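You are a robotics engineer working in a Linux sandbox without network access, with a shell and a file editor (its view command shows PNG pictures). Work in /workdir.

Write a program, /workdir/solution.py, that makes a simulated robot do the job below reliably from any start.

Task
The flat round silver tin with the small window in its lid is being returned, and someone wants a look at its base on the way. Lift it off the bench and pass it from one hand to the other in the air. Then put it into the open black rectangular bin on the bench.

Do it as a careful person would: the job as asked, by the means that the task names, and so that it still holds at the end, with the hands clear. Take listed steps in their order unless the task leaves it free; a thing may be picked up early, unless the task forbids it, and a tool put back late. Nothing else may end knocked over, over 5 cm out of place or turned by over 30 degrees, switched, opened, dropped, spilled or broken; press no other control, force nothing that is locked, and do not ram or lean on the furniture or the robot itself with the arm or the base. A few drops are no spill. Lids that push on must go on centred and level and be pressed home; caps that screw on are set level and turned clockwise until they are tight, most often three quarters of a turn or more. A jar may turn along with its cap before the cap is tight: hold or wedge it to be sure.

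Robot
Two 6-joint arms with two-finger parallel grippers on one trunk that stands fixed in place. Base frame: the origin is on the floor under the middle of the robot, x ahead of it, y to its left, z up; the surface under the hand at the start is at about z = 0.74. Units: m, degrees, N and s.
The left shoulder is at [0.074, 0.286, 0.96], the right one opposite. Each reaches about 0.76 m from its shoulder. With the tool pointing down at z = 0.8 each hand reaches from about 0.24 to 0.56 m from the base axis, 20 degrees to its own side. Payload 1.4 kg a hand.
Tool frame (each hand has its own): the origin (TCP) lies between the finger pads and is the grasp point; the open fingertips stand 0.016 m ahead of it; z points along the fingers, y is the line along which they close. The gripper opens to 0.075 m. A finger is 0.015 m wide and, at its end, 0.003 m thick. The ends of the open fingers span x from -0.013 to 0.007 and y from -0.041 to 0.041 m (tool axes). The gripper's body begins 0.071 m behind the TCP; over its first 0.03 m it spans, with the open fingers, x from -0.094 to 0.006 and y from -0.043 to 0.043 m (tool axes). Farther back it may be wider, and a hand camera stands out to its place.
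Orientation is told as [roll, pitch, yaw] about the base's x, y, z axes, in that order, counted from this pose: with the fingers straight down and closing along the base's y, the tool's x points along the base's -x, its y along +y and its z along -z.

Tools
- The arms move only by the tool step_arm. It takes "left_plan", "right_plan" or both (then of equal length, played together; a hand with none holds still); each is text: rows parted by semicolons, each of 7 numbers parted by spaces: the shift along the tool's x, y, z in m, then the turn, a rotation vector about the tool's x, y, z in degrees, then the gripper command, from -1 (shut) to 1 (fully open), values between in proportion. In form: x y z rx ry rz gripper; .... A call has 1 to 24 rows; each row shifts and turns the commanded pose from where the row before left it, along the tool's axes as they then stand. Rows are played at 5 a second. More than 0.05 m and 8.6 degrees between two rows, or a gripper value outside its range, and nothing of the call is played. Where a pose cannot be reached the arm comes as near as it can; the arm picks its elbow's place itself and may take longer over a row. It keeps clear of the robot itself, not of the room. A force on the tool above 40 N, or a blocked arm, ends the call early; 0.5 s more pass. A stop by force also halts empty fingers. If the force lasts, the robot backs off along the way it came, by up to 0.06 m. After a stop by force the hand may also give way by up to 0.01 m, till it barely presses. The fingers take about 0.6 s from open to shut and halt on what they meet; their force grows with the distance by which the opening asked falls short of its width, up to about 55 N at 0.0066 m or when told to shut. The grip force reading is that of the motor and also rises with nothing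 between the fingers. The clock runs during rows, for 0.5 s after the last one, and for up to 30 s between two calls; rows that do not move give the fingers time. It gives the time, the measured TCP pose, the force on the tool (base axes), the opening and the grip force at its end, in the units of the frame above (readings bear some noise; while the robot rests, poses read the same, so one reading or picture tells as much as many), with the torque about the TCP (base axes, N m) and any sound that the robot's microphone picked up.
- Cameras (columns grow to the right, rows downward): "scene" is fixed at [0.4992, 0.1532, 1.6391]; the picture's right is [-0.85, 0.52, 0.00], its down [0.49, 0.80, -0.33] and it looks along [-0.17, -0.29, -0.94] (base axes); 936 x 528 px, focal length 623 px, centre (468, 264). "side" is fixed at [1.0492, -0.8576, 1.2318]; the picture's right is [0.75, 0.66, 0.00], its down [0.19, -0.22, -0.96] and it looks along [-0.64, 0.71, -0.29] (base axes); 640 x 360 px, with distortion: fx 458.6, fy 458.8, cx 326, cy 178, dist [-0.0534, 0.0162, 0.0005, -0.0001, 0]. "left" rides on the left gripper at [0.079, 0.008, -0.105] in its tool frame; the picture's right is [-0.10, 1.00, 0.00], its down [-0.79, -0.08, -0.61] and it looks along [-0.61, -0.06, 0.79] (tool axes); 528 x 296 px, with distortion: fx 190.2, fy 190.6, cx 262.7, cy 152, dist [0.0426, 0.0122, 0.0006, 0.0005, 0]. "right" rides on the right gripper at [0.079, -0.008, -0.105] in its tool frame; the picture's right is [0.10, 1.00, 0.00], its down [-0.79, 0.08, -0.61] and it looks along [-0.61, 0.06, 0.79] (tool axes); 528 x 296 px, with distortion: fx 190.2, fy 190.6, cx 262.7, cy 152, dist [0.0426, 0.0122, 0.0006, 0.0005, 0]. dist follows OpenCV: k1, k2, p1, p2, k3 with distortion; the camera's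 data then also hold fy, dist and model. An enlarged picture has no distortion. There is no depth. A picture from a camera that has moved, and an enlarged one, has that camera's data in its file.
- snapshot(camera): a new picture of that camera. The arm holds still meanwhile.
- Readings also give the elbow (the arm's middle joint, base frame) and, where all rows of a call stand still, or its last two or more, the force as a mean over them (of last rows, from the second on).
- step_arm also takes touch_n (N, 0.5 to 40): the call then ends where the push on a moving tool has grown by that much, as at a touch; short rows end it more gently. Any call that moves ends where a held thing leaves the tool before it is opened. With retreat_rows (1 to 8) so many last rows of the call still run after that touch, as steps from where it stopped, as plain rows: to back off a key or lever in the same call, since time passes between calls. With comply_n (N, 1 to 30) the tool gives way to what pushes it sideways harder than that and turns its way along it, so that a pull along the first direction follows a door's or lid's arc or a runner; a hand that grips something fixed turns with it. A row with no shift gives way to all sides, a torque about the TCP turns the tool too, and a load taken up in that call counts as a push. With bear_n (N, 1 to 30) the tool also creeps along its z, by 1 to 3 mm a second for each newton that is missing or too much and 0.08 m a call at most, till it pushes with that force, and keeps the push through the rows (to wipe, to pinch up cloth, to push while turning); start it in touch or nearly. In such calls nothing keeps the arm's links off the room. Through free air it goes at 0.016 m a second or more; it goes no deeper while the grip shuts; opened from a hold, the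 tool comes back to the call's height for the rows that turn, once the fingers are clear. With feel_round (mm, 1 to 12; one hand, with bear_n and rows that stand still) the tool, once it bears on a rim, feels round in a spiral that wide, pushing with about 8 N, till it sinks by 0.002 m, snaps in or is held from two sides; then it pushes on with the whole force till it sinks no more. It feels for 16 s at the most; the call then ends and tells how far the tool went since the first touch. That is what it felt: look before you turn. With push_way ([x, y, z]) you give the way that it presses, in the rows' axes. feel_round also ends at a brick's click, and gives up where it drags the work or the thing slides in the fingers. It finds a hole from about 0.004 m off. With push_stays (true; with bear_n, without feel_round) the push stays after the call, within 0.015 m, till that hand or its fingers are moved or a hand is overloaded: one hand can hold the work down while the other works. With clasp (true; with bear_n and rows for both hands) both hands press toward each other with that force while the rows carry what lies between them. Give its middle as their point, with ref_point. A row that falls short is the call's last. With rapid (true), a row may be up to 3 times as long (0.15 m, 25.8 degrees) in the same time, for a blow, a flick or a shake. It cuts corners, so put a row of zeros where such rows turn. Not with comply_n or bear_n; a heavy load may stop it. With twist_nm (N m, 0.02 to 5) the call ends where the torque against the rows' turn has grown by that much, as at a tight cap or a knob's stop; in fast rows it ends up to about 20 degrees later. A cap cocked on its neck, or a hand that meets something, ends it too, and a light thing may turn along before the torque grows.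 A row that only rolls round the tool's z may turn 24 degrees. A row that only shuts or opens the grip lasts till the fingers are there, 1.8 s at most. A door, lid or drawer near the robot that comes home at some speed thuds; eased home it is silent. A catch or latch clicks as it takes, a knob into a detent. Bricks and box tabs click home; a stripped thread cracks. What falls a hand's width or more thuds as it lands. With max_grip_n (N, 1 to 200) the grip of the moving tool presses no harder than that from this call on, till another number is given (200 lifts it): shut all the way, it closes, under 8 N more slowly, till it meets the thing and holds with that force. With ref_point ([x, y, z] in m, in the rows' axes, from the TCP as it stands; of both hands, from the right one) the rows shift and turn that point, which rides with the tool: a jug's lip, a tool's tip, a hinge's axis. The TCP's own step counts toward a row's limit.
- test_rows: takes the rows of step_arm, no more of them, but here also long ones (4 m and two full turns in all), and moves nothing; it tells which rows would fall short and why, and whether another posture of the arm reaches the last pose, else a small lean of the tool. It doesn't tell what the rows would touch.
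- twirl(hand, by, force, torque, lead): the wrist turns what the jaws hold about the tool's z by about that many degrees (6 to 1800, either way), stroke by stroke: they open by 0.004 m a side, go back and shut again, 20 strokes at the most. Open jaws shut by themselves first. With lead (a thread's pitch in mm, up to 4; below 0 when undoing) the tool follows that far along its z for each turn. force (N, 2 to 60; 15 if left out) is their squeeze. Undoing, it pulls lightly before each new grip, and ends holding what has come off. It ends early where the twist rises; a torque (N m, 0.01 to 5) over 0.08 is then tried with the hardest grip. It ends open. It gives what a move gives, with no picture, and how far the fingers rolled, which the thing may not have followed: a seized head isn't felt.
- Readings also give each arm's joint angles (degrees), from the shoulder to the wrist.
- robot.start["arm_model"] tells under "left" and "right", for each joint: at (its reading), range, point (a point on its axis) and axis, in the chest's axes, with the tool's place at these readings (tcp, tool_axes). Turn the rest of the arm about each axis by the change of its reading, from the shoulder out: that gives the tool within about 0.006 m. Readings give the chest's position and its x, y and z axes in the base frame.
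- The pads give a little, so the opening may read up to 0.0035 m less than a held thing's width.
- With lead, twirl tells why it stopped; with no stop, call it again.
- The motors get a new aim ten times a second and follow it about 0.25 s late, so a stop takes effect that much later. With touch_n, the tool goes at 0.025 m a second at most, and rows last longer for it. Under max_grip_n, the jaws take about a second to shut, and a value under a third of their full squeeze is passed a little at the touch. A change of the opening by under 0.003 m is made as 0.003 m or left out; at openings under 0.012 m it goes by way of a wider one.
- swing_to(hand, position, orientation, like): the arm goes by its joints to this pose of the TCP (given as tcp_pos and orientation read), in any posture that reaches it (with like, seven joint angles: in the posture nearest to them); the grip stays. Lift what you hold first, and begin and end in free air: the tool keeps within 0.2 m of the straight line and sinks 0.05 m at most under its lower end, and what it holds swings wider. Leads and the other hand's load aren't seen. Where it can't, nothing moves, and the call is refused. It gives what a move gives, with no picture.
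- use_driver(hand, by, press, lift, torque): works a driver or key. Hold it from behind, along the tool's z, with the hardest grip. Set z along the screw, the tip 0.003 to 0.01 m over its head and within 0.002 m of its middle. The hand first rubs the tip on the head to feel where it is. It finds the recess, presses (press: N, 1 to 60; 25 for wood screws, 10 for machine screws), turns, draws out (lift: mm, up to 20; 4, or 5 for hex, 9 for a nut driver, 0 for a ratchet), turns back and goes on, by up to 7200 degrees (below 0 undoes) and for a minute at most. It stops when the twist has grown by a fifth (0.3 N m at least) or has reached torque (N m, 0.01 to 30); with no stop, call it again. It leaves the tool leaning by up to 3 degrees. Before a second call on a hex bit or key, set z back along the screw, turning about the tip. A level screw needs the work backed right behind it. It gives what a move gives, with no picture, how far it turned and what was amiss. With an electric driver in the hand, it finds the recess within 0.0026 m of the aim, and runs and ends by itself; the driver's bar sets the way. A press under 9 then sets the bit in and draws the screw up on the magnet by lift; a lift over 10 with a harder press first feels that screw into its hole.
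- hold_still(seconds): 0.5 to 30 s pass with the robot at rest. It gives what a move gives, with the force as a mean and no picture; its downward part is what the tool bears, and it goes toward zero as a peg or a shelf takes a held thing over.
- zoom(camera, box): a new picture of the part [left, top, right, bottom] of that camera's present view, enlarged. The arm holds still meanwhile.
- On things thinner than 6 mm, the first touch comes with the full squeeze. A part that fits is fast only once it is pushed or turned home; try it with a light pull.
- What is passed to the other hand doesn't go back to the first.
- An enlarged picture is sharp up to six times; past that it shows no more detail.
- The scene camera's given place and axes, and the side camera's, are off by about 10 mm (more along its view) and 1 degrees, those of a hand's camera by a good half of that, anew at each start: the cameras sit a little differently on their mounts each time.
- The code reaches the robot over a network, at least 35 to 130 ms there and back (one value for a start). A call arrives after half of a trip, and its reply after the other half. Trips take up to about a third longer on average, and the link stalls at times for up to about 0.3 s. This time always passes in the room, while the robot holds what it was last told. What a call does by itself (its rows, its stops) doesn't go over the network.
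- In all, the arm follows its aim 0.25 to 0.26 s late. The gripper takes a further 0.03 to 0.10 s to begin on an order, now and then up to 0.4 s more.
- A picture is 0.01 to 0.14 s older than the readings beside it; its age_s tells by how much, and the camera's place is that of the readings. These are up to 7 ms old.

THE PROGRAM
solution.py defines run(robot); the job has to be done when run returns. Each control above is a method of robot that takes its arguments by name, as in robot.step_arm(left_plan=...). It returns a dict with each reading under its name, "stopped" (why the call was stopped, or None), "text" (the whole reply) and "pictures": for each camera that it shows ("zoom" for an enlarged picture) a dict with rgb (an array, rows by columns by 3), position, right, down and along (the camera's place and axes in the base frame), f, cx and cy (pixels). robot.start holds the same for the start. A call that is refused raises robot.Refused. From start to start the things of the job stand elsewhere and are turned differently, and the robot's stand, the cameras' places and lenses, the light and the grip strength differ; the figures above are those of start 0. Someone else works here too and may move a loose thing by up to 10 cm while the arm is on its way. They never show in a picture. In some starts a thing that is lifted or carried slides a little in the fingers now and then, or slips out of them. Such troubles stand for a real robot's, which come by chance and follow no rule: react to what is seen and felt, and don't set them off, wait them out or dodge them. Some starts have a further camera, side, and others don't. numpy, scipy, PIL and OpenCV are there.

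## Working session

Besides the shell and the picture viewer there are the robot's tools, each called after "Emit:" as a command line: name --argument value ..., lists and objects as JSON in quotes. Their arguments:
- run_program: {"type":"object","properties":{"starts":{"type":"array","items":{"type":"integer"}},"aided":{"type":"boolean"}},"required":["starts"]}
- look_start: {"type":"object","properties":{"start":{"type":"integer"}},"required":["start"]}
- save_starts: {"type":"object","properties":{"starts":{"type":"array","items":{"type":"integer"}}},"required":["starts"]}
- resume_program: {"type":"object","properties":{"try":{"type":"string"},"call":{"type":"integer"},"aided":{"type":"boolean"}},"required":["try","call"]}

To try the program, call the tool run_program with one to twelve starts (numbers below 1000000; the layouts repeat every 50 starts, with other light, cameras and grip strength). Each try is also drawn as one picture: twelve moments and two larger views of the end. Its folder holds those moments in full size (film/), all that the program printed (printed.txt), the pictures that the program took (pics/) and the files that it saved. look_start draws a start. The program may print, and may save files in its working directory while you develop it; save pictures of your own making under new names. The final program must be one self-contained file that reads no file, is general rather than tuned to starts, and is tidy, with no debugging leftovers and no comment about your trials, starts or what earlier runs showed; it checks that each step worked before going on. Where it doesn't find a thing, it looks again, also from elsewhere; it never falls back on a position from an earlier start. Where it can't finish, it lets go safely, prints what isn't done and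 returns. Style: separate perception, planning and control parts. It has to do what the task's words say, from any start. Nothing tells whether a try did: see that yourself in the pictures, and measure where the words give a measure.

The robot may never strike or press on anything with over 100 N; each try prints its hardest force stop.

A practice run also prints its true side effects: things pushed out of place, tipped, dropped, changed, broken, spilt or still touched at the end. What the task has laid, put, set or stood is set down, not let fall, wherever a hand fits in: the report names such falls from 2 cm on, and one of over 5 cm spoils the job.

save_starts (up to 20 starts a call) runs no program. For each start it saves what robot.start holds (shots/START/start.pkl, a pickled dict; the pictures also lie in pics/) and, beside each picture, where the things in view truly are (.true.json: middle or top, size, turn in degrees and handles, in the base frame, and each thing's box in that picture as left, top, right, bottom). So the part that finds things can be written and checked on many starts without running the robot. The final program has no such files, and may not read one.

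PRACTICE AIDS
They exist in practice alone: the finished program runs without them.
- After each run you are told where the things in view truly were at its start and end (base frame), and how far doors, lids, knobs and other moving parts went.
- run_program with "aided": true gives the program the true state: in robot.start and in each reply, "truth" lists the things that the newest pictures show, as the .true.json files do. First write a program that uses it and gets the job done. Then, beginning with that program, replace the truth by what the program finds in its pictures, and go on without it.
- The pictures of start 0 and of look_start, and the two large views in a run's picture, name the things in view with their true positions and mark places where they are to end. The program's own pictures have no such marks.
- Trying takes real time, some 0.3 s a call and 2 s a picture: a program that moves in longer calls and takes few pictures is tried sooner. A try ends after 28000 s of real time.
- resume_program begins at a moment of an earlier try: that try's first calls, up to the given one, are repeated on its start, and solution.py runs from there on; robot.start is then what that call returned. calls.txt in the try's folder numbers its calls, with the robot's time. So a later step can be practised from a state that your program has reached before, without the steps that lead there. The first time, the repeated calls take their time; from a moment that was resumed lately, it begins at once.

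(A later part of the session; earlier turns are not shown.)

```bash
cd /workdir && ls runs/021_start202 runs/021_start202/film | head -30; python3 - <<'E'
import numpy as np
R={202:(.494,-.011,.446,.025,55),204:(.393,.093,.421,.12,-82),205:(.587,.044,.601,.084,-180),208:(.488,.089,.523,.111,104),211:(.411,.176,.432,.212,174),216:(.565,-.088,.559,-.032,-25),219:(.592,.036,.582,.092,-163),224:(.529,.011,.55,.054,175),231:(.498,.093,.539,.089,101),238:(.428,.101,.43,.133,-179),239:(.586,.076,.586,.139,176),245:(.693,.079,.635,.11,84)}
for k,(x,y,bx,by,a) in R.items():
    a=np.radians(a); d=np.array([x-bx,y-by]); u=np.array([d@[np.cos(a),np.sin(a)],d@[-np.sin(a),np.cos(a)]])
    print(k,'gap to walls mm',np.round((np.array([.066,.096])-.033-np.abs(u))*1e3),end='; ')
E
python3 - <<'E'
import cv2,glob,numpy as np
rows=[]
for d in sorted(glob.glob('/workdir/runs/021_start*')):
    fs=sorted(glob.glob(d+'/film/*'))
    im=cv2.imread(d+'/film.png')
    tiles=[im[r*200:(r+1)*200,c*320:(c+1)*320] for r in range(3) for c in range(4)]
    t=np.hstack([tiles[i] for i in (4,5,6,7,8,11)]); t=cv2.resize(t,None,fx=.8,fy=.8,interpolation=cv2.INTER_AREA)
    cv2.putText(t,d[-3:],(4,150),0,.6,(0,255,255),2); rows.append(t)
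cv2.imwrite('/workdir/viz/f1.png',np.vstack(rows[:6])); cv2.imwrite('/workdir/viz/f2.png',np.vstack(rows[6:]))
E
```

```text
runs/021_start202:
calls.txt
film
film.png
pics
printed.txt
solution.py

runs/021_start202/film:
00_0s.png
01_4s.png
02_15s.png
03_20s.png
04_26s.png
05_32s.png
06_43s.png
07_49s.png
08_58s.png
09_65s.png
10_76s.png
11_80s.png
202 gap to walls mm [31.  3.]; 204 gap to walls mm [10. 32.]; 205 gap to walls mm [19. 23.]; 208 gap to walls mm [20. 24.]; 211 gap to walls mm [16. 25.]; 216 gap to walls mm [ 4. 15.]; 219 gap to walls mm [26.  7.]; 224 gap to walls mm [16. 18.]; 231 gap to walls mm [21. 24.]; 238 gap to walls mm [30. 31.]; 239 gap to walls mm [29.  0.]; 245 gap to walls mm [8. 2.]; 
```

View /workdir/viz/f1.png

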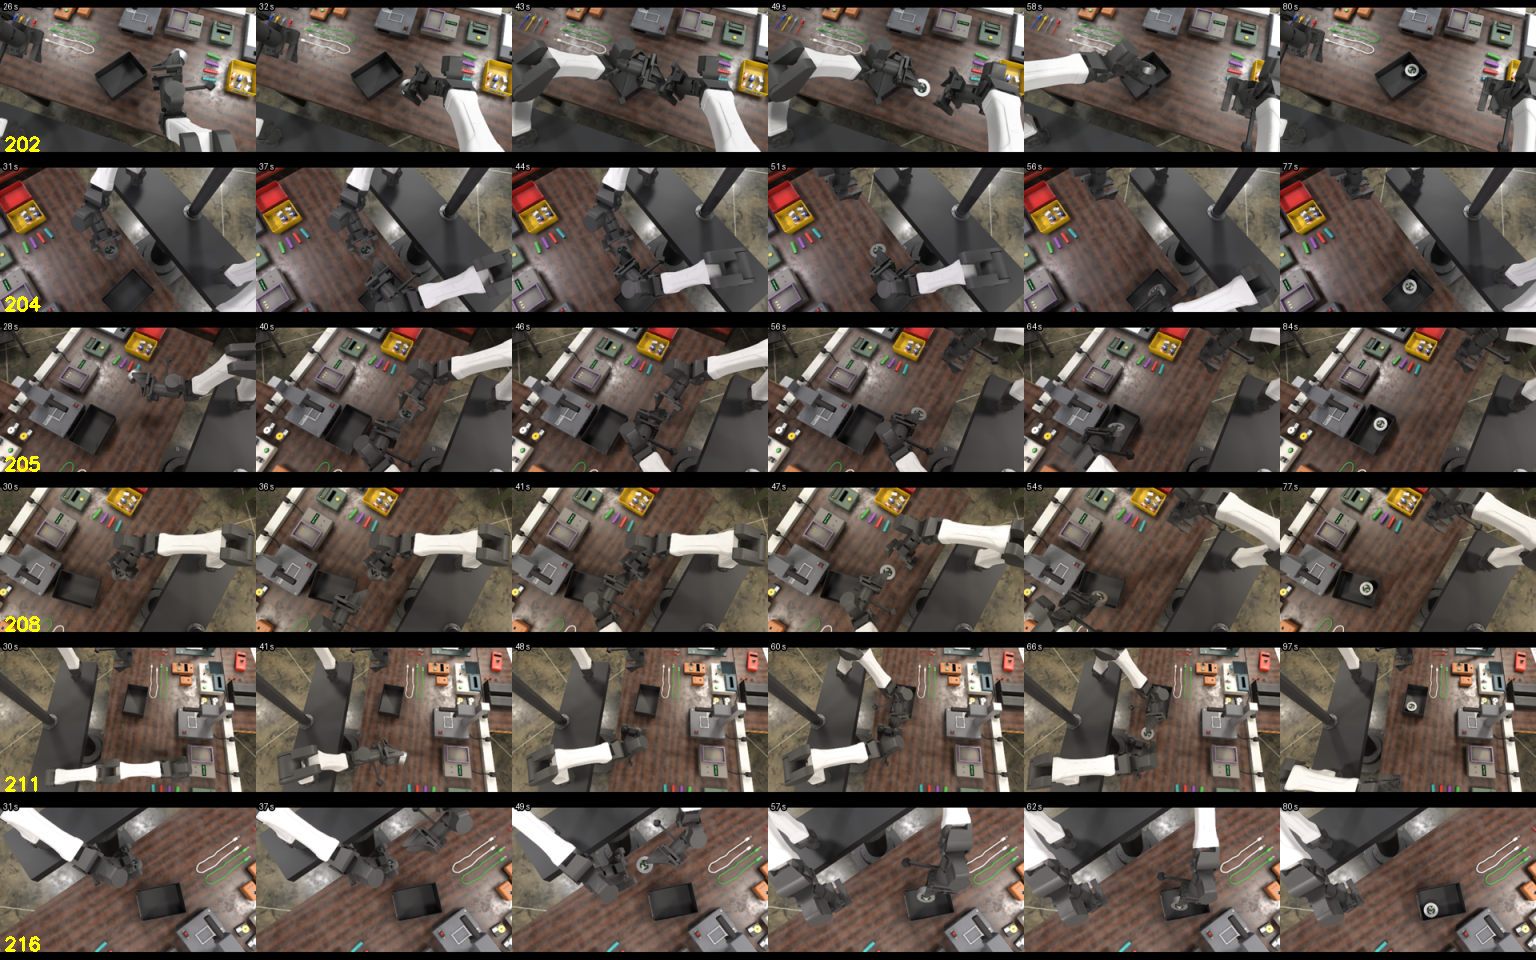

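View /workdir/viz/f2.png

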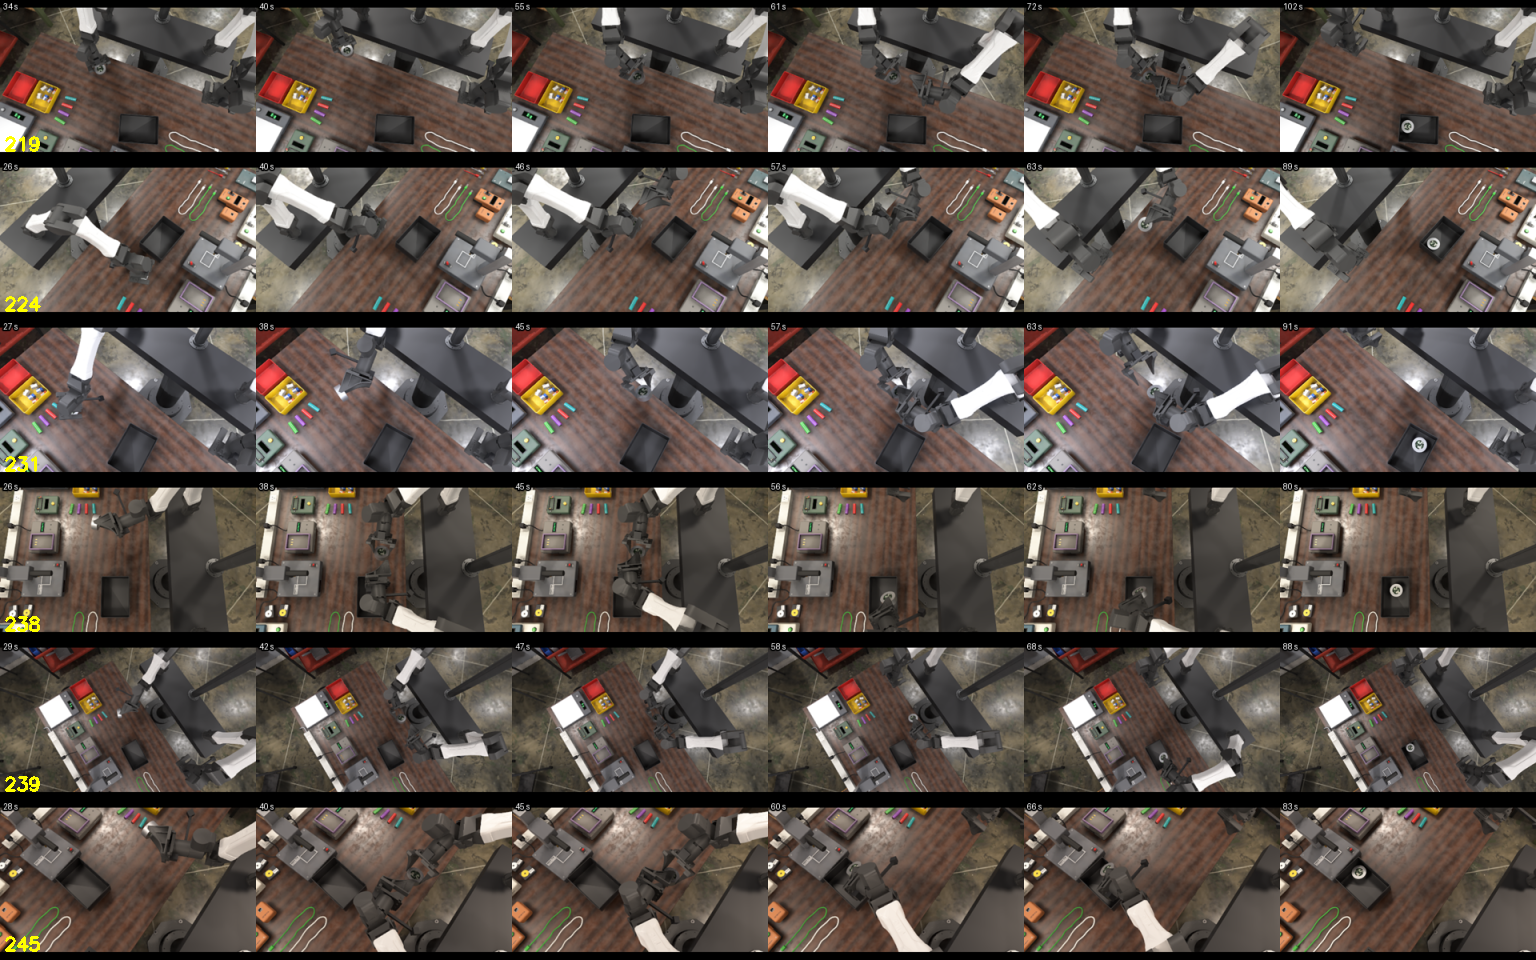

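```bash
cd /workdir && md5sum solution.py && wc -l solution.py && ls runs | tail -5 && ls
```

```text
50b1f4e2971f5e5a1c920e43c2096cfb  solution.py
1384 solution.py
021_start224
021_start231
021_start238
021_start239
021_start245
binset.py
build.sh
cand.py
devlib.py
dv.sh
exp1.py
fault_blind.py
fault_giveup.py
fault_left.py
fault_pass.py
fault_show.py
fing.py
kin.py
lib.py
mont.py
passset.py
pics
pm.py
pm2.py
runs
shots
solution.py
src
src_bak010
src_bak015
st.py
start0
summ.py
t1.py
t10.py
t11.py
t12.py
t13.py
t14.py
t15.py
t16.py
t17.py
t18.py
t19.py
t2.py
t20.py
t21.py
t22.py
t23.py
t24.py
t25.py
t26.py
t27.py
t28.py
t29.py
t3.py
t30.py
t31.py
t32.py
t33.py
t34.py
t35.py
t36.py
t37.py
t38.py
t39.py
t4.py
t40.py
t41.py
t42.py
t43.py
t44.py
t45.py
t46.py
t47.py
t5.py
t6.py
t7.py
t8.py
t9.py
th.py
tk.py
tp1.py
tp2.py
tp3.py
tp4.py
tpl.py
viz
```

Emit:
run_program --starts '[300,303,307,313,317,322,326,329,334,341,343,348]'

```text
start 300: the program ran to its end; ended at 79 s after 58 calls; force stops 0; side effects: none; picture: runs/022_start300/film.png
truly, at the start (base frame, m): desiccant tin middle [0.361, -0.252, 0.752], turned -98.0 degrees; returns bin middle [0.542, 0.061, 0.775], turned -11.0 degrees; lithium cell middle [0.518, -0.37, 0.749], turned -83.0 degrees; lithium cell middle [0.562, -0.37, 0.749], turned -88.0 degrees; keystone jack middle [0.516, -0.47, 0.755], turned -98.0 degrees; lithium cell middle [0.606, -0.37, 0.749], turned -93.0 degrees; keystone jack middle [0.517, -0.501, 0.755], turned -107.0 degrees; keystone jack middle [0.568, -0.472, 0.755], turned -108.0 degrees; white test lead middle [0.501, 0.324, 0.743]; keystone jack middle [0.521, -0.537, 0.755], turned -114.0 degrees; keystone jack middle [0.566, -0.505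, 0.755], turned -97.0 degrees; lithium cell middle [0.65, -0.37, 0.749], turned -98.0 degrees; jacks bin middle [0.565, -0.51, 0.762], turned -90.0 degrees
truly, at the end (base frame, m): desiccant tin middle [0.514, 0.023, 0.756], turned -61.0 degrees; returns bin middle [0.542, 0.061, 0.775], turned -11.0 degrees; white test lead middle [0.501, 0.324, 0.743]; lithium cell middle [0.518, -0.37, 0.749], turned -83.0 degrees; white lead second plug middle [0.482, 0.473, 0.746], turned 0.0 degrees; keystone jack middle [0.516, -0.47, 0.755], turned -98.0 degrees; white lead first plug middle [0.522, 0.448, 0.746], turned 0.0 degrees; lithium cell middle [0.562, -0.37, 0.749], turned -88.0 degrees; green test lead middle [0.571, 0.324, 0.743]; keystone jack middle [0.517, -0.501, 0.755], turned -107.0 degrees; green lead second plug middle [0.552, 0.473, 0.746], turned 0.0 degrees; keystone jack middle [0.568, -0.472, 0.755], turned -108.0 degrees; keystone jack middle [0.521, -0.537, 0.755], turned -114.0 degrees; lithium cell middle [0.606, -0.37, 0.749], turned -93.0 degrees; green lead first plug middle [0.592, 0.448, 0.746], turned 0.0 degrees; keystone jack middle [0.566, -0.505, 0.755], turned -97.0 degrees
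truly, parts that move: insert press power switch turns from -24 (shut) to 24 (open) degrees: -24 at the start, -24 to -24 on the way, -24 at the end; insert press handle slides from 0 (shut) to 62 (open) mm: -0 at the start, -0 to -0 on the way, -0 at the end; cable tester power switch turns from -24 (shut) to 24 (open) degrees: -24 at the start, -24 to -24 on the way, -24 at the end
Done: the tin was passed from hand to hand and lies in the bin.

start 303: the program ran to its end; ended at 94 s after 71 calls; force stops 0; side effects: none; picture: runs/022_start303/film.png
truly, at the start (base frame, m): desiccant tin middle [0.678, -0.264, 0.752], turned -30.0 degrees; returns bin middle [0.571, -0.037, 0.775], turned 13.0 degrees; lithium cell middle [0.568, -0.37, 0.749], turned -83.0 degrees; keystone jack middle [0.566, -0.47, 0.755], turned -98.0 degrees; lithium cell middle [0.612, -0.37, 0.749], turned -88.0 degrees; keystone jack middle [0.567, -0.501, 0.755], turned -107.0 degrees; lithium cell middle [0.656, -0.37, 0.749], turned -93.0 degrees; keystone jack middle [0.618, -0.472, 0.755], turned -108.0 degrees; keystone jack middle [0.571, -0.537, 0.755], turned -114.0 degrees
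truly, at the end (base frame, m): desiccant tin middle [0.567, -0.077, 0.756], turned 69.0 degrees; returns bin middle [0.571, -0.037, 0.775], turned 13.0 degrees; white test lead middle [0.551, 0.324, 0.743]; lithium cell middle [0.568, -0.37, 0.749], turned -83.0 degrees; white lead first plug middle [0.572, 0.448, 0.746], turned 0.0 degrees; keystone jack middle [0.566, -0.47, 0.755], turned -98.0 degrees; lithium cell middle [0.612, -0.37, 0.749], turned -88.0 degrees; keystone jack middle [0.567, -0.501, 0.755], turned -107.0 degrees; green test lead middle [0.621, 0.324, 0.743]; keystone jack middle [0.571, -0.537, 0.755], turned -114.0 degrees; keystone jack middle [0.618, -0.472, 0.755], turned -108.0 degrees; lithium cell middle [0.656, -0.37, 0.749], turned -93.0 degrees; keystone jack middle [0.616, -0.505, 0.755], turned -97.0 degrees; green lead first plug middle [0.642, 0.448, 0.746], turned 0.0 degrees; jacks bin middle [0.615, -0.51, 0.762], turned -90.0 degrees; keystone jack middle [0.62, -0.541, 0.755], turned -65.0 degrees
truly, parts that move: cell tester test button slides from 0 (shut) to 3 (open) mm: -0 at the start, -0 to -0 on the way, -0 at the end; insert press power switch turns from -24 (shut) to 24 (open) degrees: -24 at the start, -24 to -24 on the way, -24 at the end; insert press handle slides from 0 (shut) to 62 (open) mm: -0 at the start, -0 to -0 on the way, -0 at the end
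Setback: the tin slipped out of the right hand.
Done: the tin was passed from hand to hand and lies in the bin.

start 307: the program ran to its end; ended at 87 s after 68 calls; force stops 0; side effects: none; picture: runs/022_start307/film.png
truly, at the start (base frame, m): desiccant tin middle [0.551, -0.213, 0.752], turned 6.0 degrees; returns bin middle [0.479, 0.161, 0.775], turned -96.0 degrees; keystone jack middle [0.567, -0.451, 0.755], turned -107.0 degrees; keystone jack middle [0.571, -0.487, 0.755], turned -114.0 degrees; keystone jack middle [0.566, -0.42, 0.755], turned -98.0 degrees; lithium cell middle [0.568, -0.32, 0.749], turned -83.0 degrees; keystone jack middle [0.616, -0.455, 0.755], turned -97.0 degrees; jacks bin middle [0.615, -0.46, 0.762], turned -90.0 degrees; keystone jack middle [0.62, -0.491, 0.755], turned -65.0 degrees; keystone jack middle [0.618, -0.422, 0.755], turned -108.0 degrees
truly, at the end (base frame, m): desiccant tin middle [0.524, 0.132, 0.756], turned 163.0 degrees; returns bin middle [0.479, 0.161, 0.775], turned -96.0 degrees; white test lead middle [0.551, 0.374, 0.743]; lithium cell middle [0.568, -0.32, 0.749], turned -83.0 degrees; keystone jack middle [0.566, -0.42, 0.755], turned -98.0 degrees; keystone jack middle [0.567, -0.451, 0.755], turned -107.0 degrees; white lead second plug middle [0.532, 0.523, 0.746], turned 0.0 degrees; keystone jack middle [0.571, -0.487, 0.755], turned -114.0 degrees; lithium cell middle [0.612, -0.32, 0.749], turned -88.0 degrees; white lead first plug middle [0.572, 0.498, 0.746], turned 0.0 degrees; green test lead middle [0.621, 0.374, 0.743]; keystone jack middle [0.618, -0.422, 0.755], turned -108.0 degrees; jacks bin middle [0.615, -0.46, 0.762], turned -90.0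 degrees; keystone jack middle [0.62, -0.491, 0.755], turned -65.0 degrees; lithium cell middle [0.656, -0.32, 0.749], turned -93.0 degrees; green lead second plug middle [0.602, 0.523, 0.746], turned 0.0 degrees
truly, parts that move: cell tester test button slides from 0 (shut) to 3 (open) mm: -0 at the start, -0 to -0 on the way, -0 at the end; insert press power switch turns from -24 (shut) to 24 (open) degrees: -24 at the start, -24 to -24 on the way, -24 at the end; insert press handle slides from 0 (shut) to 62 (open) mm: -0 at the start, -0 to -0 on the way, -0 at the end
Done: the tin was passed from hand to hand and lies in the bin.

start 313: the program ran to its end; ended at 89 s after 67 calls; force stops 0; side effects: none; picture: runs/022_start313/film.png
truly, at the start (base frame, m): desiccant tin middle [0.593, -0.063, 0.752], turned 125.0 degrees; returns bin middle [0.536, 0.09, 0.775], turned -103.0 degrees; white test lead middle [0.551, 0.324, 0.743]; green test lead middle [0.621, 0.324, 0.743]
truly, at the end (base frame, m): desiccant tin middle [0.594, 0.059, 0.756], turned -105.0 degrees; returns bin middle [0.536, 0.09, 0.775], turned -103.0 degrees; white test lead middle [0.551, 0.324, 0.743]; lithium cell middle [0.568, -0.37, 0.749], turned -83.0 degrees; white lead second plug middle [0.532, 0.473, 0.746], turned 0.0 degrees; keystone jack middle [0.566, -0.47, 0.755], turned -98.0 degrees; white lead first plug middle [0.572, 0.448, 0.746], turned 0.0 degrees; lithium cell middle [0.612, -0.37, 0.749], turned -88.0 degrees; keystone jack middle [0.567, -0.501, 0.755], turned -107.0 degrees; green test lead middle [0.621, 0.324, 0.743]; keystone jack middle [0.571, -0.537, 0.755], turned -114.0 degrees; green lead second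 plug middle [0.602, 0.473, 0.746], turned 0.0 degrees; keystone jack middle [0.618, -0.472, 0.755], turned -108.0 degrees; lithium cell middle [0.656, -0.37, 0.749], turned -93.0 degrees; keystone jack middle [0.616, -0.504, 0.755], turned -97.0 degrees; jacks bin middle [0.615, -0.51, 0.762], turned -90.0 degrees
truly, parts that move: insert press power switch turns from -24 (shut) to 24 (open) degrees: -24 at the start, -24 to -24 on the way, -24 at the end; insert press handle slides from 0 (shut) to 62 (open) mm: -0 at the start, -0 to -0 on the way, -0 at the end; cell tester test button slides from 0 (shut) to 3 (open) mm: -0 at the start, -0 to -0 on the way, -0 at the end; cable tester test button slides from 0 (shut) to 3 (open) mm: -0 at the start, -0 to -0 on the way, -0 at the end
Setback: the tin has moved.
Done: the tin was passed from hand to hand and lies in the bin.

start 317: the program ran to its end; ended at 80 s after 56 calls; force stops 0; side effects: none; picture: runs/022_start317/film.png
truly, at the start (base frame, m): desiccant tin middle [0.563, -0.062, 0.752], turned 37.0 degrees; returns bin middle [0.525, 0.137, 0.775], turned -114.0 degrees; keystone jack middle [0.617, -0.451, 0.755], turned -107.0 degrees; keystone jack middle [0.616, -0.42, 0.755], turned -98.0 degrees; keystone jack middle [0.621, -0.487, 0.755], turned -114.0 degrees
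truly, at the end (base frame, m): desiccant tin middle [0.547, 0.134, 0.756], turned 166.0 degrees; returns bin middle [0.525, 0.137, 0.775], turned -114.0 degrees; white test lead middle [0.601, 0.374, 0.743]; lithium cell middle [0.618, -0.32, 0.749], turned -83.0 degrees; keystone jack middle [0.616, -0.42, 0.755], turned -98.0 degrees; keystone jack middle [0.617, -0.451, 0.755], turned -107.0 degrees; white lead second plug middle [0.582, 0.523, 0.746], turned 0.0 degrees; keystone jack middle [0.621, -0.487, 0.755], turned -114.0 degrees; lithium cell middle [0.662, -0.32, 0.749], turned -88.0 degrees; white lead first plug middle [0.622, 0.498, 0.746], turned 0.0 degrees; keystone jack middle [0.668, -0.422, 0.755], turned -108.0 degrees; green test lead middle [0.671, 0.374, 0.743]; keystone jack middle [0.666, -0.454, 0.755], turned -97.0 degrees; jacks bin middle [0.665, -0.46, 0.762], turned -90.0 degrees; keystone jack middle [0.67, -0.491, 0.755], turned -65.0 degrees; lithium cell middle [0.706, -0.32, 0.749], turned -93.0 degrees
truly, parts that move: insert press power switch turns from -24 (shut) to 24 (open) degrees: -24 at the start, -24 to -24 on the way, -24 at the end; insert press handle slides from 0 (shut) to 62 (open) mm: -0 at the start, -0 to -0 on the way, -0 at the end; cell tester test button slides from 0 (shut) to 3 (open) mm: -0 at the start, -0 to -0 on the way, -0 at the end
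Done: the tin was passed from hand to hand and lies in the bin.

start 322: the program ran to its end; ended at 83 s after 63 calls; force stops 0; side effects: none; picture: runs/022_start322/film.png
truly, at the start (base frame, m): desiccant tin middle [0.527, -0.092, 0.752], turned 141.0 degrees; returns bin middle [0.522, 0.104, 0.775], turned -156.0 degrees; lithium cell middle [0.518, -0.32, 0.749], turned -83.0 degrees; white test lead middle [0.501, 0.374, 0.743]; lithium cell middle [0.562, -0.32, 0.749], turned -88.0 degrees; keystone jack middle [0.516, -0.42, 0.755], turned -98.0 degrees; lithium cell middle [0.606, -0.32, 0.749], turned -93.0 degrees; green test lead middle [0.571, 0.374, 0.743]; keystone jack middle [0.517, -0.451, 0.755], turned -107.0 degrees
truly, at the end (base frame, m): desiccant tin middle [0.538, 0.06, 0.756], turned -120.0 degrees; returns bin middle [0.522, 0.104, 0.775], turned -156.0 degrees; lithium cell middle [0.518, -0.32, 0.749], turned -83.0 degrees; white test lead middle [0.501, 0.374, 0.743]; keystone jack middle [0.516, -0.42, 0.755], turned -98.0 degrees; keystone jack middle [0.517, -0.451, 0.755], turned -107.0 degrees; lithium cell middle [0.562, -0.32, 0.749], turned -88.0 degrees; keystone jack middle [0.521, -0.487, 0.755], turned -114.0 degrees; keystone jack middle [0.568, -0.422, 0.755], turned -108.0 degrees; white lead second plug middle [0.482, 0.523, 0.746], turned 0.0 degrees; green test lead middle [0.571, 0.374, 0.743]; white lead first plug middle [0.522, 0.498, 0.746], turned 0.0 degrees; keystone jack middle [0.566, -0.455, 0.755], turned -97.0 degrees; jacks bin middle [0.565, -0.46, 0.762], turned -90.0 degrees; lithium cell middle [0.606, -0.32, 0.749], turned -93.0 degrees; keystone jack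 middle [0.57, -0.491, 0.755], turned -65.0 degrees
truly, parts that move: insert press power switch turns from -24 (shut) to 24 (open) degrees: -24 at the start, -24 to -24 on the way, -24 at the end; cell tester test button slides from 0 (shut) to 3 (open) mm: -0 at the start, -0 to -0 on the way, -0 at the end; insert press handle slides from 0 (shut) to 62 (open) mm: -0 at the start, -0 to -0 on the way, -0 at the end; cable tester test button slides from 0 (shut) to 3 (open) mm: -0 at the start, -0 to -0 on the way, -0 at the end
Done: the tin was passed from hand to hand and lies in the bin.

start 326: the program ran to its end; ended at 101 s after 80 calls; force stops 0; side effects: none; picture: runs/022_start326/film.png
truly, at the start (base frame, m): desiccant tin middle [0.548, -0.1, 0.752], turned 10.0 degrees; returns bin middle [0.542, 0.115, 0.775], turned -89.0 degrees; keystone jack middle [0.621, -0.438, 0.755], turned -114.0 degrees; keystone jack middle [0.617, -0.401, 0.755], turned -107.0 degrees; keystone jack middle [0.616, -0.37, 0.755], turned -98.0 degrees
truly, at the end (base frame, m): desiccant tin middle [0.567, 0.103, 0.756], turned 152.0 degrees; returns bin middle [0.542, 0.115, 0.775], turned -89.0 degrees; keystone jack middle [0.616, -0.37, 0.755], turned -98.0 degrees; keystone jack middle [0.617, -0.401, 0.755], turned -107.0 degrees; white test lead middle [0.601, 0.424, 0.743]; lithium cell middle [0.618, -0.27, 0.749], turned -83.0 degrees; keystone jack middle [0.621, -0.438, 0.755], turned -114.0 degrees; keystone jack middle [0.668, -0.372, 0.755], turned -108.0 degrees; lithium cell middle [0.662, -0.27, 0.749], turned -88.0 degrees; keystone jack middle [0.666, -0.405, 0.755], turned -97.0 degrees; jacks bin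 middle [0.665, -0.41, 0.762], turned -90.0 degrees; keystone jack middle [0.67, -0.441, 0.755], turned -65.0 degrees; white lead second plug middle [0.582, 0.573, 0.746], turned 0.0 degrees; green test lead middle [0.671, 0.424, 0.743]; white lead first plug middle [0.622, 0.548, 0.746], turned 0.0 degrees; lithium cell middle [0.706, -0.27, 0.749], turned -93.0 degrees
truly, parts that move: insert press power switch turns from -24 (shut) to 24 (open) degrees: -24 at the start, -24 to -24 on the way, -24 at the end; cell tester test button slides from 0 (shut) to 3 (open) mm: -0 at the start, -0 to -0 on the way, -0 at the end; insert press handle slides from 0 (shut) to 62 (open) mm: -0 at the start, -0 to -0 on the way, -0 at the end
Setback: the tin slipped out of the right hand.
Done: the tin was passed from hand to hand and lies in the bin.

start 329: the program ran to its end; ended at 127 s after 103 calls; force stops 0; side effects: none; picture: runs/022_start329/film.png
truly, at the start (base frame, m): desiccant tin middle [0.527, -0.117, 0.752], turned 68.0 degrees; returns bin middle [0.52, 0.087, 0.775], turned -74.0 degrees
truly, at the end (base frame, m): desiccant tin middle [0.484, 0.046, 0.756], turned 124.0 degrees; returns bin middle [0.52, 0.087, 0.775], turned -74.0 degrees; white test lead middle [0.601, 0.324, 0.743]; lithium cell middle [0.618, -0.37, 0.749], turned -83.0 degrees; keystone jack middle [0.616, -0.47, 0.755], turned -98.0 degrees; white lead first plug middle [0.622, 0.448, 0.746], turned 0.0 degrees; keystone jack middle [0.617, -0.501, 0.755], turned -107.0 degrees; lithium cell middle [0.662, -0.37, 0.749], turned -88.0 degrees; green test lead middle [0.671, 0.324, 0.743]; green lead second plug middle [0.652, 0.473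, 0.746], turned 0.0 degrees; keystone jack middle [0.621, -0.538, 0.755], turned -114.0 degrees; keystone jack middle [0.668, -0.472, 0.755], turned -108.0 degrees; keystone jack middle [0.666, -0.505, 0.755], turned -97.0 degrees; lithium cell middle [0.706, -0.37, 0.749], turned -93.0 degrees; jacks bin middle [0.665, -0.51, 0.762], turned -90.0 degrees; green lead first plug middle [0.692, 0.448, 0.746], turned 0.0 degrees
truly, parts that move: insert press power switch turns from -24 (shut) to 24 (open) degrees: -24 at the start, -24 to -24 on the way, -24 at the end; insert press handle slides from 0 (shut) to 62 (open) mm: -0 at the start, -0 to -0 on the way, -0 at the end; cell tester test button slides from 0 (shut) to 3 (open) mm: -0 at the start, -0 to -0 on the way, -0 at the end
Setback: the tin has moved.
Setback: the tin slipped out of the right hand.
Setback: the tin slipped out of the right hand.
Done: the tin was passed from hand to hand and lies in the bin.

start 334: the program ran to its end; ended at 89 s after 68 calls; force stops 0; side effects: none; picture: runs/022_start334/film.png
truly, at the start (base frame, m): desiccant tin middle [0.575, -0.202, 0.752], turned -156.0 degrees; returns bin middle [0.488, 0.066, 0.775], turned 28.0 degrees; keystone jack middle [0.567, -0.451, 0.755], turned -107.0 degrees; keystone jack middle [0.571, -0.487, 0.755], turned -114.0 degrees; keystone jack middle [0.566, -0.42, 0.755], turned -98.0 degrees
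truly, at the end (base frame, m): desiccant tin middle [0.507, 0.024, 0.756], turned -26.0 degrees; returns bin middle [0.488, 0.066, 0.775], turned 28.0 degrees; white test lead middle [0.551, 0.374, 0.743]; lithium cell middle [0.568, -0.32, 0.749], turned -83.0 degrees; keystone jack middle [0.566, -0.42, 0.755], turned -98.0 degrees; keystone jack middle [0.567, -0.451, 0.755], turned -107.0 degrees; white lead second plug middle [0.532, 0.523, 0.746], turned 0.0 degrees; lithium cell middle [0.612, -0.32, 0.749], turned -88.0 degrees; keystone jack middle [0.571, -0.487, 0.755], turned -114.0 degrees; white lead first plug middle [0.572, 0.498, 0.746], turned 0.0 degrees; green test lead middle [0.621, 0.374, 0.743]; keystone jack middle [0.618, -0.422, 0.755], turned -108.0 degrees; keystone jack middle [0.616, -0.455, 0.755], turned -97.0 degrees; jacks bin middle [0.615, -0.46, 0.762], turned -90.0 degrees; green lead second plug middle [0.602, 0.523, 0.746], turned 0.0 degrees; lithium cell middle [0.656, -0.32, 0.749], turned -93.0 degrees
truly, parts that move: insert press power switch turns from -24 (shut) to 24 (open) degrees: -24 at the start, -24 to -24 on the way, -24 at the end; cell tester test button slides from 0 (shut) to 3 (open) mm: -0 at the start, -0 to -0 on the way, -0 at the end; insert press handle slides from 0 (shut) to 62 (open) mm: -0 at the start, -0 to -0 on the way, -0 at the end
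Setback: the tin has moved.
Done: the tin was passed from hand to hand and lies in the bin.

start 341: the program ran to its end; ended at 83 s after 61 calls; force stops 0; side effects: none; picture: runs/022_start341/film.png
truly, at the start (base frame, m): desiccant tin middle [0.626, -0.19, 0.752], turned 122.0 degrees; returns bin middle [0.483, 0.028, 0.775], turned -129.0 degrees; lithium cell middle [0.568, -0.32, 0.749], turned -83.0 degrees; lithium cell middle [0.612, -0.32, 0.749], turned -88.0 degrees
truly, at the end (base frame, m): desiccant tin middle [0.524, -0.001, 0.756], turned -123.0 degrees; returns bin middle [0.483, 0.028, 0.775], turned -129.0 degrees; white test lead middle [0.551, 0.374, 0.743]; lithium cell middle [0.568, -0.32, 0.749], turned -83.0 degrees; keystone jack middle [0.566, -0.42, 0.755], turned -98.0 degrees; keystone jack middle [0.567, -0.451, 0.755], turned -107.0 degrees; lithium cell middle [0.612, -0.32, 0.749], turned -88.0 degrees; keystone jack middle [0.571, -0.487, 0.755], turned -114.0 degrees; keystone jack middle [0.618, -0.422, 0.755], turned -108.0 degrees; white lead first plug middle [0.572, 0.498, 0.746], turned 0.0 degrees; green test lead middle [0.621, 0.374, 0.743]; keystone jack middle [0.616, -0.455, 0.755], turned -97.0 degrees; jacks bin middle [0.615, -0.46, 0.762], turned -90.0 degrees; lithium cell middle [0.656, -0.32, 0.749], turned -93.0 degrees; keystone jack middle [0.62, -0.491, 0.755], turned -65.0 degrees; green lead second plug middle [0.602, 0.523, 0.746], turned 0.0 degrees
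truly, parts that move: insert press power switch turns from -24 (shut) to 24 (open) degrees: -24 at the start, -24 to -24 on the way, -24 at the end; cell tester test button slides from 0 (shut) to 3 (open) mm: -0 at the start, -0 to -0 on the way, -0 at the end; insert press handle slides from 0 (shut) to 62 (open) mm: -0 at the start, -0 to -0 on the way, -0 at the end
Done: the tin was passed from hand to hand and lies in the bin.

start 343: the program ran to its end; ended at 80 s after 60 calls; force stops 0; side effects: none; picture: runs/022_start343/film.png
truly, at the start (base frame, m): desiccant tin middle [0.668, -0.18, 0.752], turned 150.0 degrees; returns bin middle [0.503, 0.05, 0.775], turned -106.0 degrees
truly, at the end (base frame, m): desiccant tin middle [0.545, 0.014, 0.756], turned -88.0 degrees; returns bin middle [0.503, 0.05, 0.775], turned -106.0 degrees; lithium cell middle [0.618, -0.32, 0.749], turned -83.0 degrees; white test lead middle [0.601, 0.374, 0.743]; keystone jack middle [0.616, -0.42, 0.755], turned -98.0 degrees; keystone jack middle [0.617, -0.451, 0.755], turned -107.0 degrees; white lead second plug middle [0.582, 0.523, 0.746], turned 0.0 degrees; keystone jack middle [0.621, -0.488, 0.755], turned -114.0 degrees; lithium cell middle [0.662, -0.32, 0.749], turned -88.0 degrees; white lead first plug middle [0.622, 0.498, 0.746], turned 0.0 degrees; keystone jack middle [0.668, -0.422, 0.755], turned -108.0 degrees; keystone jack middle [0.666, -0.455, 0.755], turned -97.0 degrees; green test lead middle [0.671, 0.374, 0.743]; jacks bin middle [0.665, -0.46, 0.762], turned -90.0 degrees; keystone jack middle [0.67, -0.491, 0.755], turned -65.0 degrees; lithium cell middle [0.706, -0.32, 0.749], turned -93.0 degrees
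truly, parts that move: cell tester test button slides from 0 (shut) to 3 (open) mm: -0 at the start, -0 to -0 on the way, -0 at the end; insert press power switch turns from -24 (shut) to 24 (open) degrees: -24 at the start, -24 to -24 on the way, -24 at the end; insert press handle slides from 0 (shut) to 62 (open) mm: -0 at the start, -0 to -0 on the way, -0 at the end
Done: the tin was passed from hand to hand and lies in the bin.

start 348: the program ran to its end; ended at 100 s after 76 calls; force stops 0; side effects: none; picture: runs/022_start348/film.png
truly, at the start (base frame, m): desiccant tin middle [0.605, -0.137, 0.752], turned 37.0 degrees; returns bin middle [0.526, 0.124, 0.775], turned 87.0 degrees; keystone jack middle [0.566, -0.47, 0.755], turned -98.0 degrees; keystone jack middle [0.567, -0.501, 0.755], turned -107.0 degrees; keystone jack middle [0.571, -0.537, 0.755], turned -114.0 degrees; white test lead middle [0.551, 0.324, 0.743]; lithium cell middle [0.568, -0.37, 0.749], turned -83.0 degrees; keystone jack middle [0.616, -0.505, 0.755], turned -97.0 degrees; keystone jack middle [0.618, -0.472, 0.755], turned -108.0 degrees; jacks bin middle [0.615, -0.51, 0.762], turned -90.0 degrees; keystone jack middle [0.62, -0.541, 0.755], turned -65.0 degrees; lithium cell middle [0.612, -0.37, 0.749], turned -88.0 degrees
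truly, at the end (base frame, m): desiccant tin middle [0.585, 0.102, 0.756], turned -172.0 degrees; returns bin middle [0.55, 0.121, 0.775], turned 86.0 degrees; white test lead middle [0.551, 0.324, 0.743]; lithium cell middle [0.568, -0.37, 0.749], turned -83.0 degrees; white lead second plug middle [0.532, 0.473, 0.746], turned 0.0 degrees; keystone jack middle [0.566, -0.47, 0.755], turned -98.0 degrees; white lead first plug middle [0.572, 0.448, 0.746], turned 0.0 degrees; lithium cell middle [0.612, -0.37, 0.749], turned -88.0 degrees; keystone jack middle [0.567, -0.501, 0.755], turned -107.0 degrees; green test lead middle [0.621, 0.324, 0.743]; green lead second plug middle [0.602, 0.473, 0.746], turned 0.0 degrees; keystone jack middle [0.571, -0.537, 0.755], turned -114.0 degrees; keystone jack middle [0.618, -0.472, 0.755], turned -108.0 degrees; lithium cell middle [0.656, -0.37, 0.749], turned -93.0 degrees; keystone jack middle [0.616, -0.505, 0.755], turned -97.0 degrees; jacks bin middle [0.615, -0.51, 0.762], turned -90.0 degrees
truly, parts that move: insert press power switch turns from -24 (shut) to 24 (open) degrees: -24 at the start, -24 to -24 on the way, -24 at the end; insert press handle slides from 0 (shut) to 62 (open) mm: -0 at the start, -0 to -0 on the way, -0 at the end; cell tester test button slides from 0 (shut) to 3 (open) mm: -0 at the start, -0 to -0 on the way, -0 at the end; cable tester test button slides from 0 (shut) to 3 (open) mm: -0 at the start, -0 to -0 on the way, -0 at the end; label printer print button slides from 0 (shut) to 3 (open) mm: -0 at the start, -0 to -0 on the way, -0 at the end
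Setback: the left hand can't get to where it is needed.
Done: the tin was passed from hand to hand and lies in the bin.
```

View /workdir/runs/022_start348/film.png

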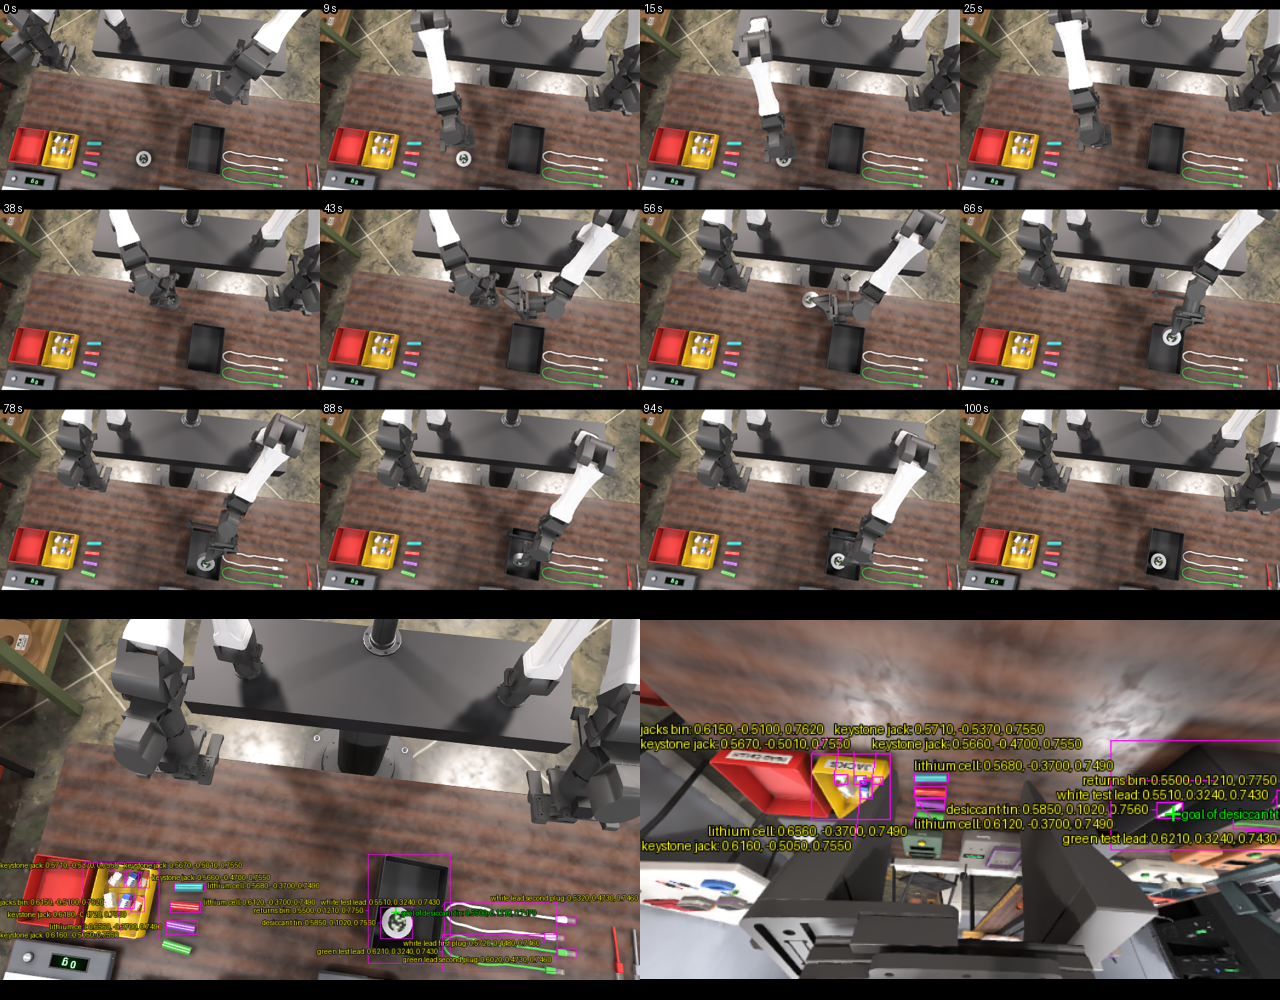

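View /workdir/runs/022_start329/film.png

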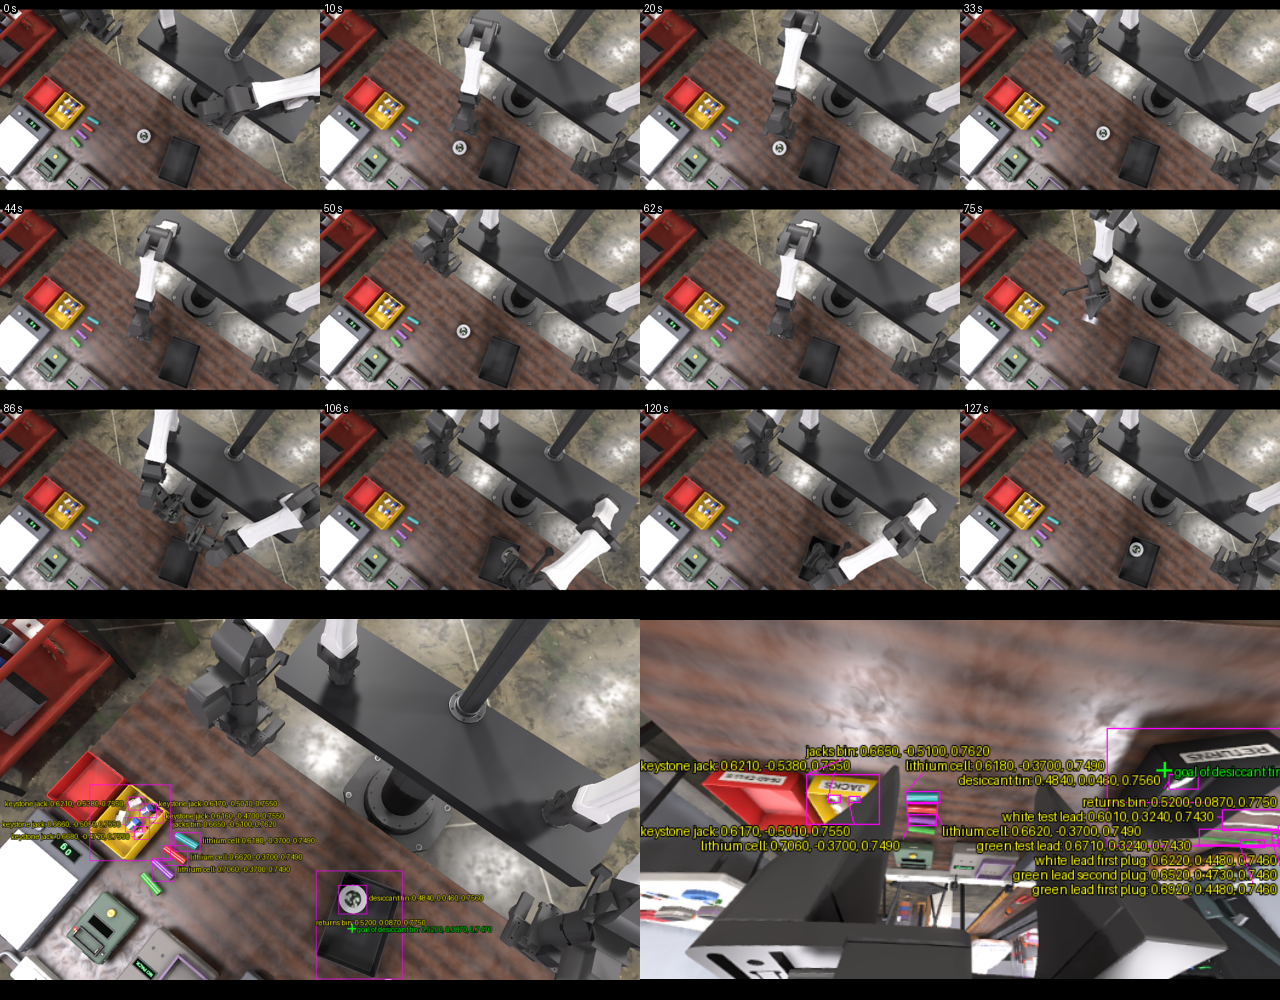

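```bash
cd /workdir && ls runs/022_start348 runs/022_start348/pics runs/022_start348/film && cat runs/022_start348/printed.txt && cat runs/022_start348/calls.txt | cut -c1-260
```

```text
runs/022_start348:
calls.txt
film
film.png
pics
printed.txt
solution.py

runs/022_start348/film:
00_0s.png
01_9s.png
02_15s.png
03_25s.png
04_38s.png
05_43s.png
06_56s.png
07_66s.png
08_78s.png
09_88s.png
10_94s.png
11_100s.png

runs/022_start348/pics:
000_left.json
000_left.png
000_right.json
000_right.png
000_scene.json
000_scene.png
000_side.json
000_side.png
003_scene.json
003_scene.png
005_right.json
005_right.png
011_right.json
011_right.png
017_right.json
017_right.png
026_right.json
026_right.png
034_right.json
034_right.png
038_left.json
038_left.png
042_left.json
042_left.png
044_left.json
044_left.png
046_left.json
046_left.png
056_left.json
056_left.png
058_left.json
058_left.png
062_left.json
062_left.png
065_left.json
065_left.png
075_left.json
075_left.png
079_left.json
079_left.png
081_left.json
081_left.png
090_left.json
090_left.png
Setback: the left hand can't get to where it is needed.
Done: the tin was passed from hand to hand and lies in the bin.
1 1.9 s step_arm
2 3.4 s step_arm
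3 3.5 s snapshot
4 7.3 s step_arm
5 7.4 s snapshot
6 9.0 s step_arm
7 10.3 s step_arm
8 11.1 s step_arm
9 11.9 s step_arm
10 12.0 s snapshot
11 13.1 s hold_still
12 13.9 s step_arm
13 14.7 s step_arm
14 15.4 s step_arm
15 15.5 s snapshot
16 17.1 s step_arm
17 18.3 s step_arm
18 19.1 s step_arm
19 20.3 s step_arm
20 21.4 s hold_still
21 22.6 s step_arm
22 24.1 s step_arm
23 24.2 s snapshot
24 25.4 s step_arm
25 29.2 s step_arm
26 31.8 s hold_still
27 32.9 s hold_still
28 36.1 s step_arm
29 36.1 s snapshot
30 37.5 s hold_still
31 39.9 s step_arm
32 40.0 s snapshot
33 42.0 s step_arm
34 43.2 s step_arm
35 43.3 s snapshot
36 44.7 s step_arm
37 44.8 s snapshot
38 46.1 s step_arm
39 46.1 s snapshot
40 47.2 s step_arm
41 49.8 s step_arm
42 50.9 s hold_still
43 51.9 s step_arm
44 53.2 s step_arm
45 56.2 s step_arm
46 57.3 s hold_still
47 57.4 s snapshot
48 61.0 s step_arm
49 61.1 s snapshot
50 66.3 s step_arm
51 67.3 s step_arm
52 67.4 s snapshot
53 69.0 s step_arm
54 69.8 s step_arm
55 69.9 s snapshot
56 71.4 s step_arm
57 73.0 s step_arm
58 73.8 s step_arm
59 74.5 s step_arm
60 76.3 s step_arm
61 77.9 s step_arm
62 80.4 s step_arm
63 80.5 s snapshot
64 83.1 s step_arm
65 84.3 s step_arm
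66 84.3 s snapshot
67 86.0 s step_arm
68 86.0 s snapshot
69 88.3 s step_arm
70 90.0 s step_arm
71 90.8 s step_arm
72 91.8 s step_arm
73 93.8 s step_arm
74 95.6 s step_arm
75 95.6 s snapshot
76 99.6 s step_arm
```

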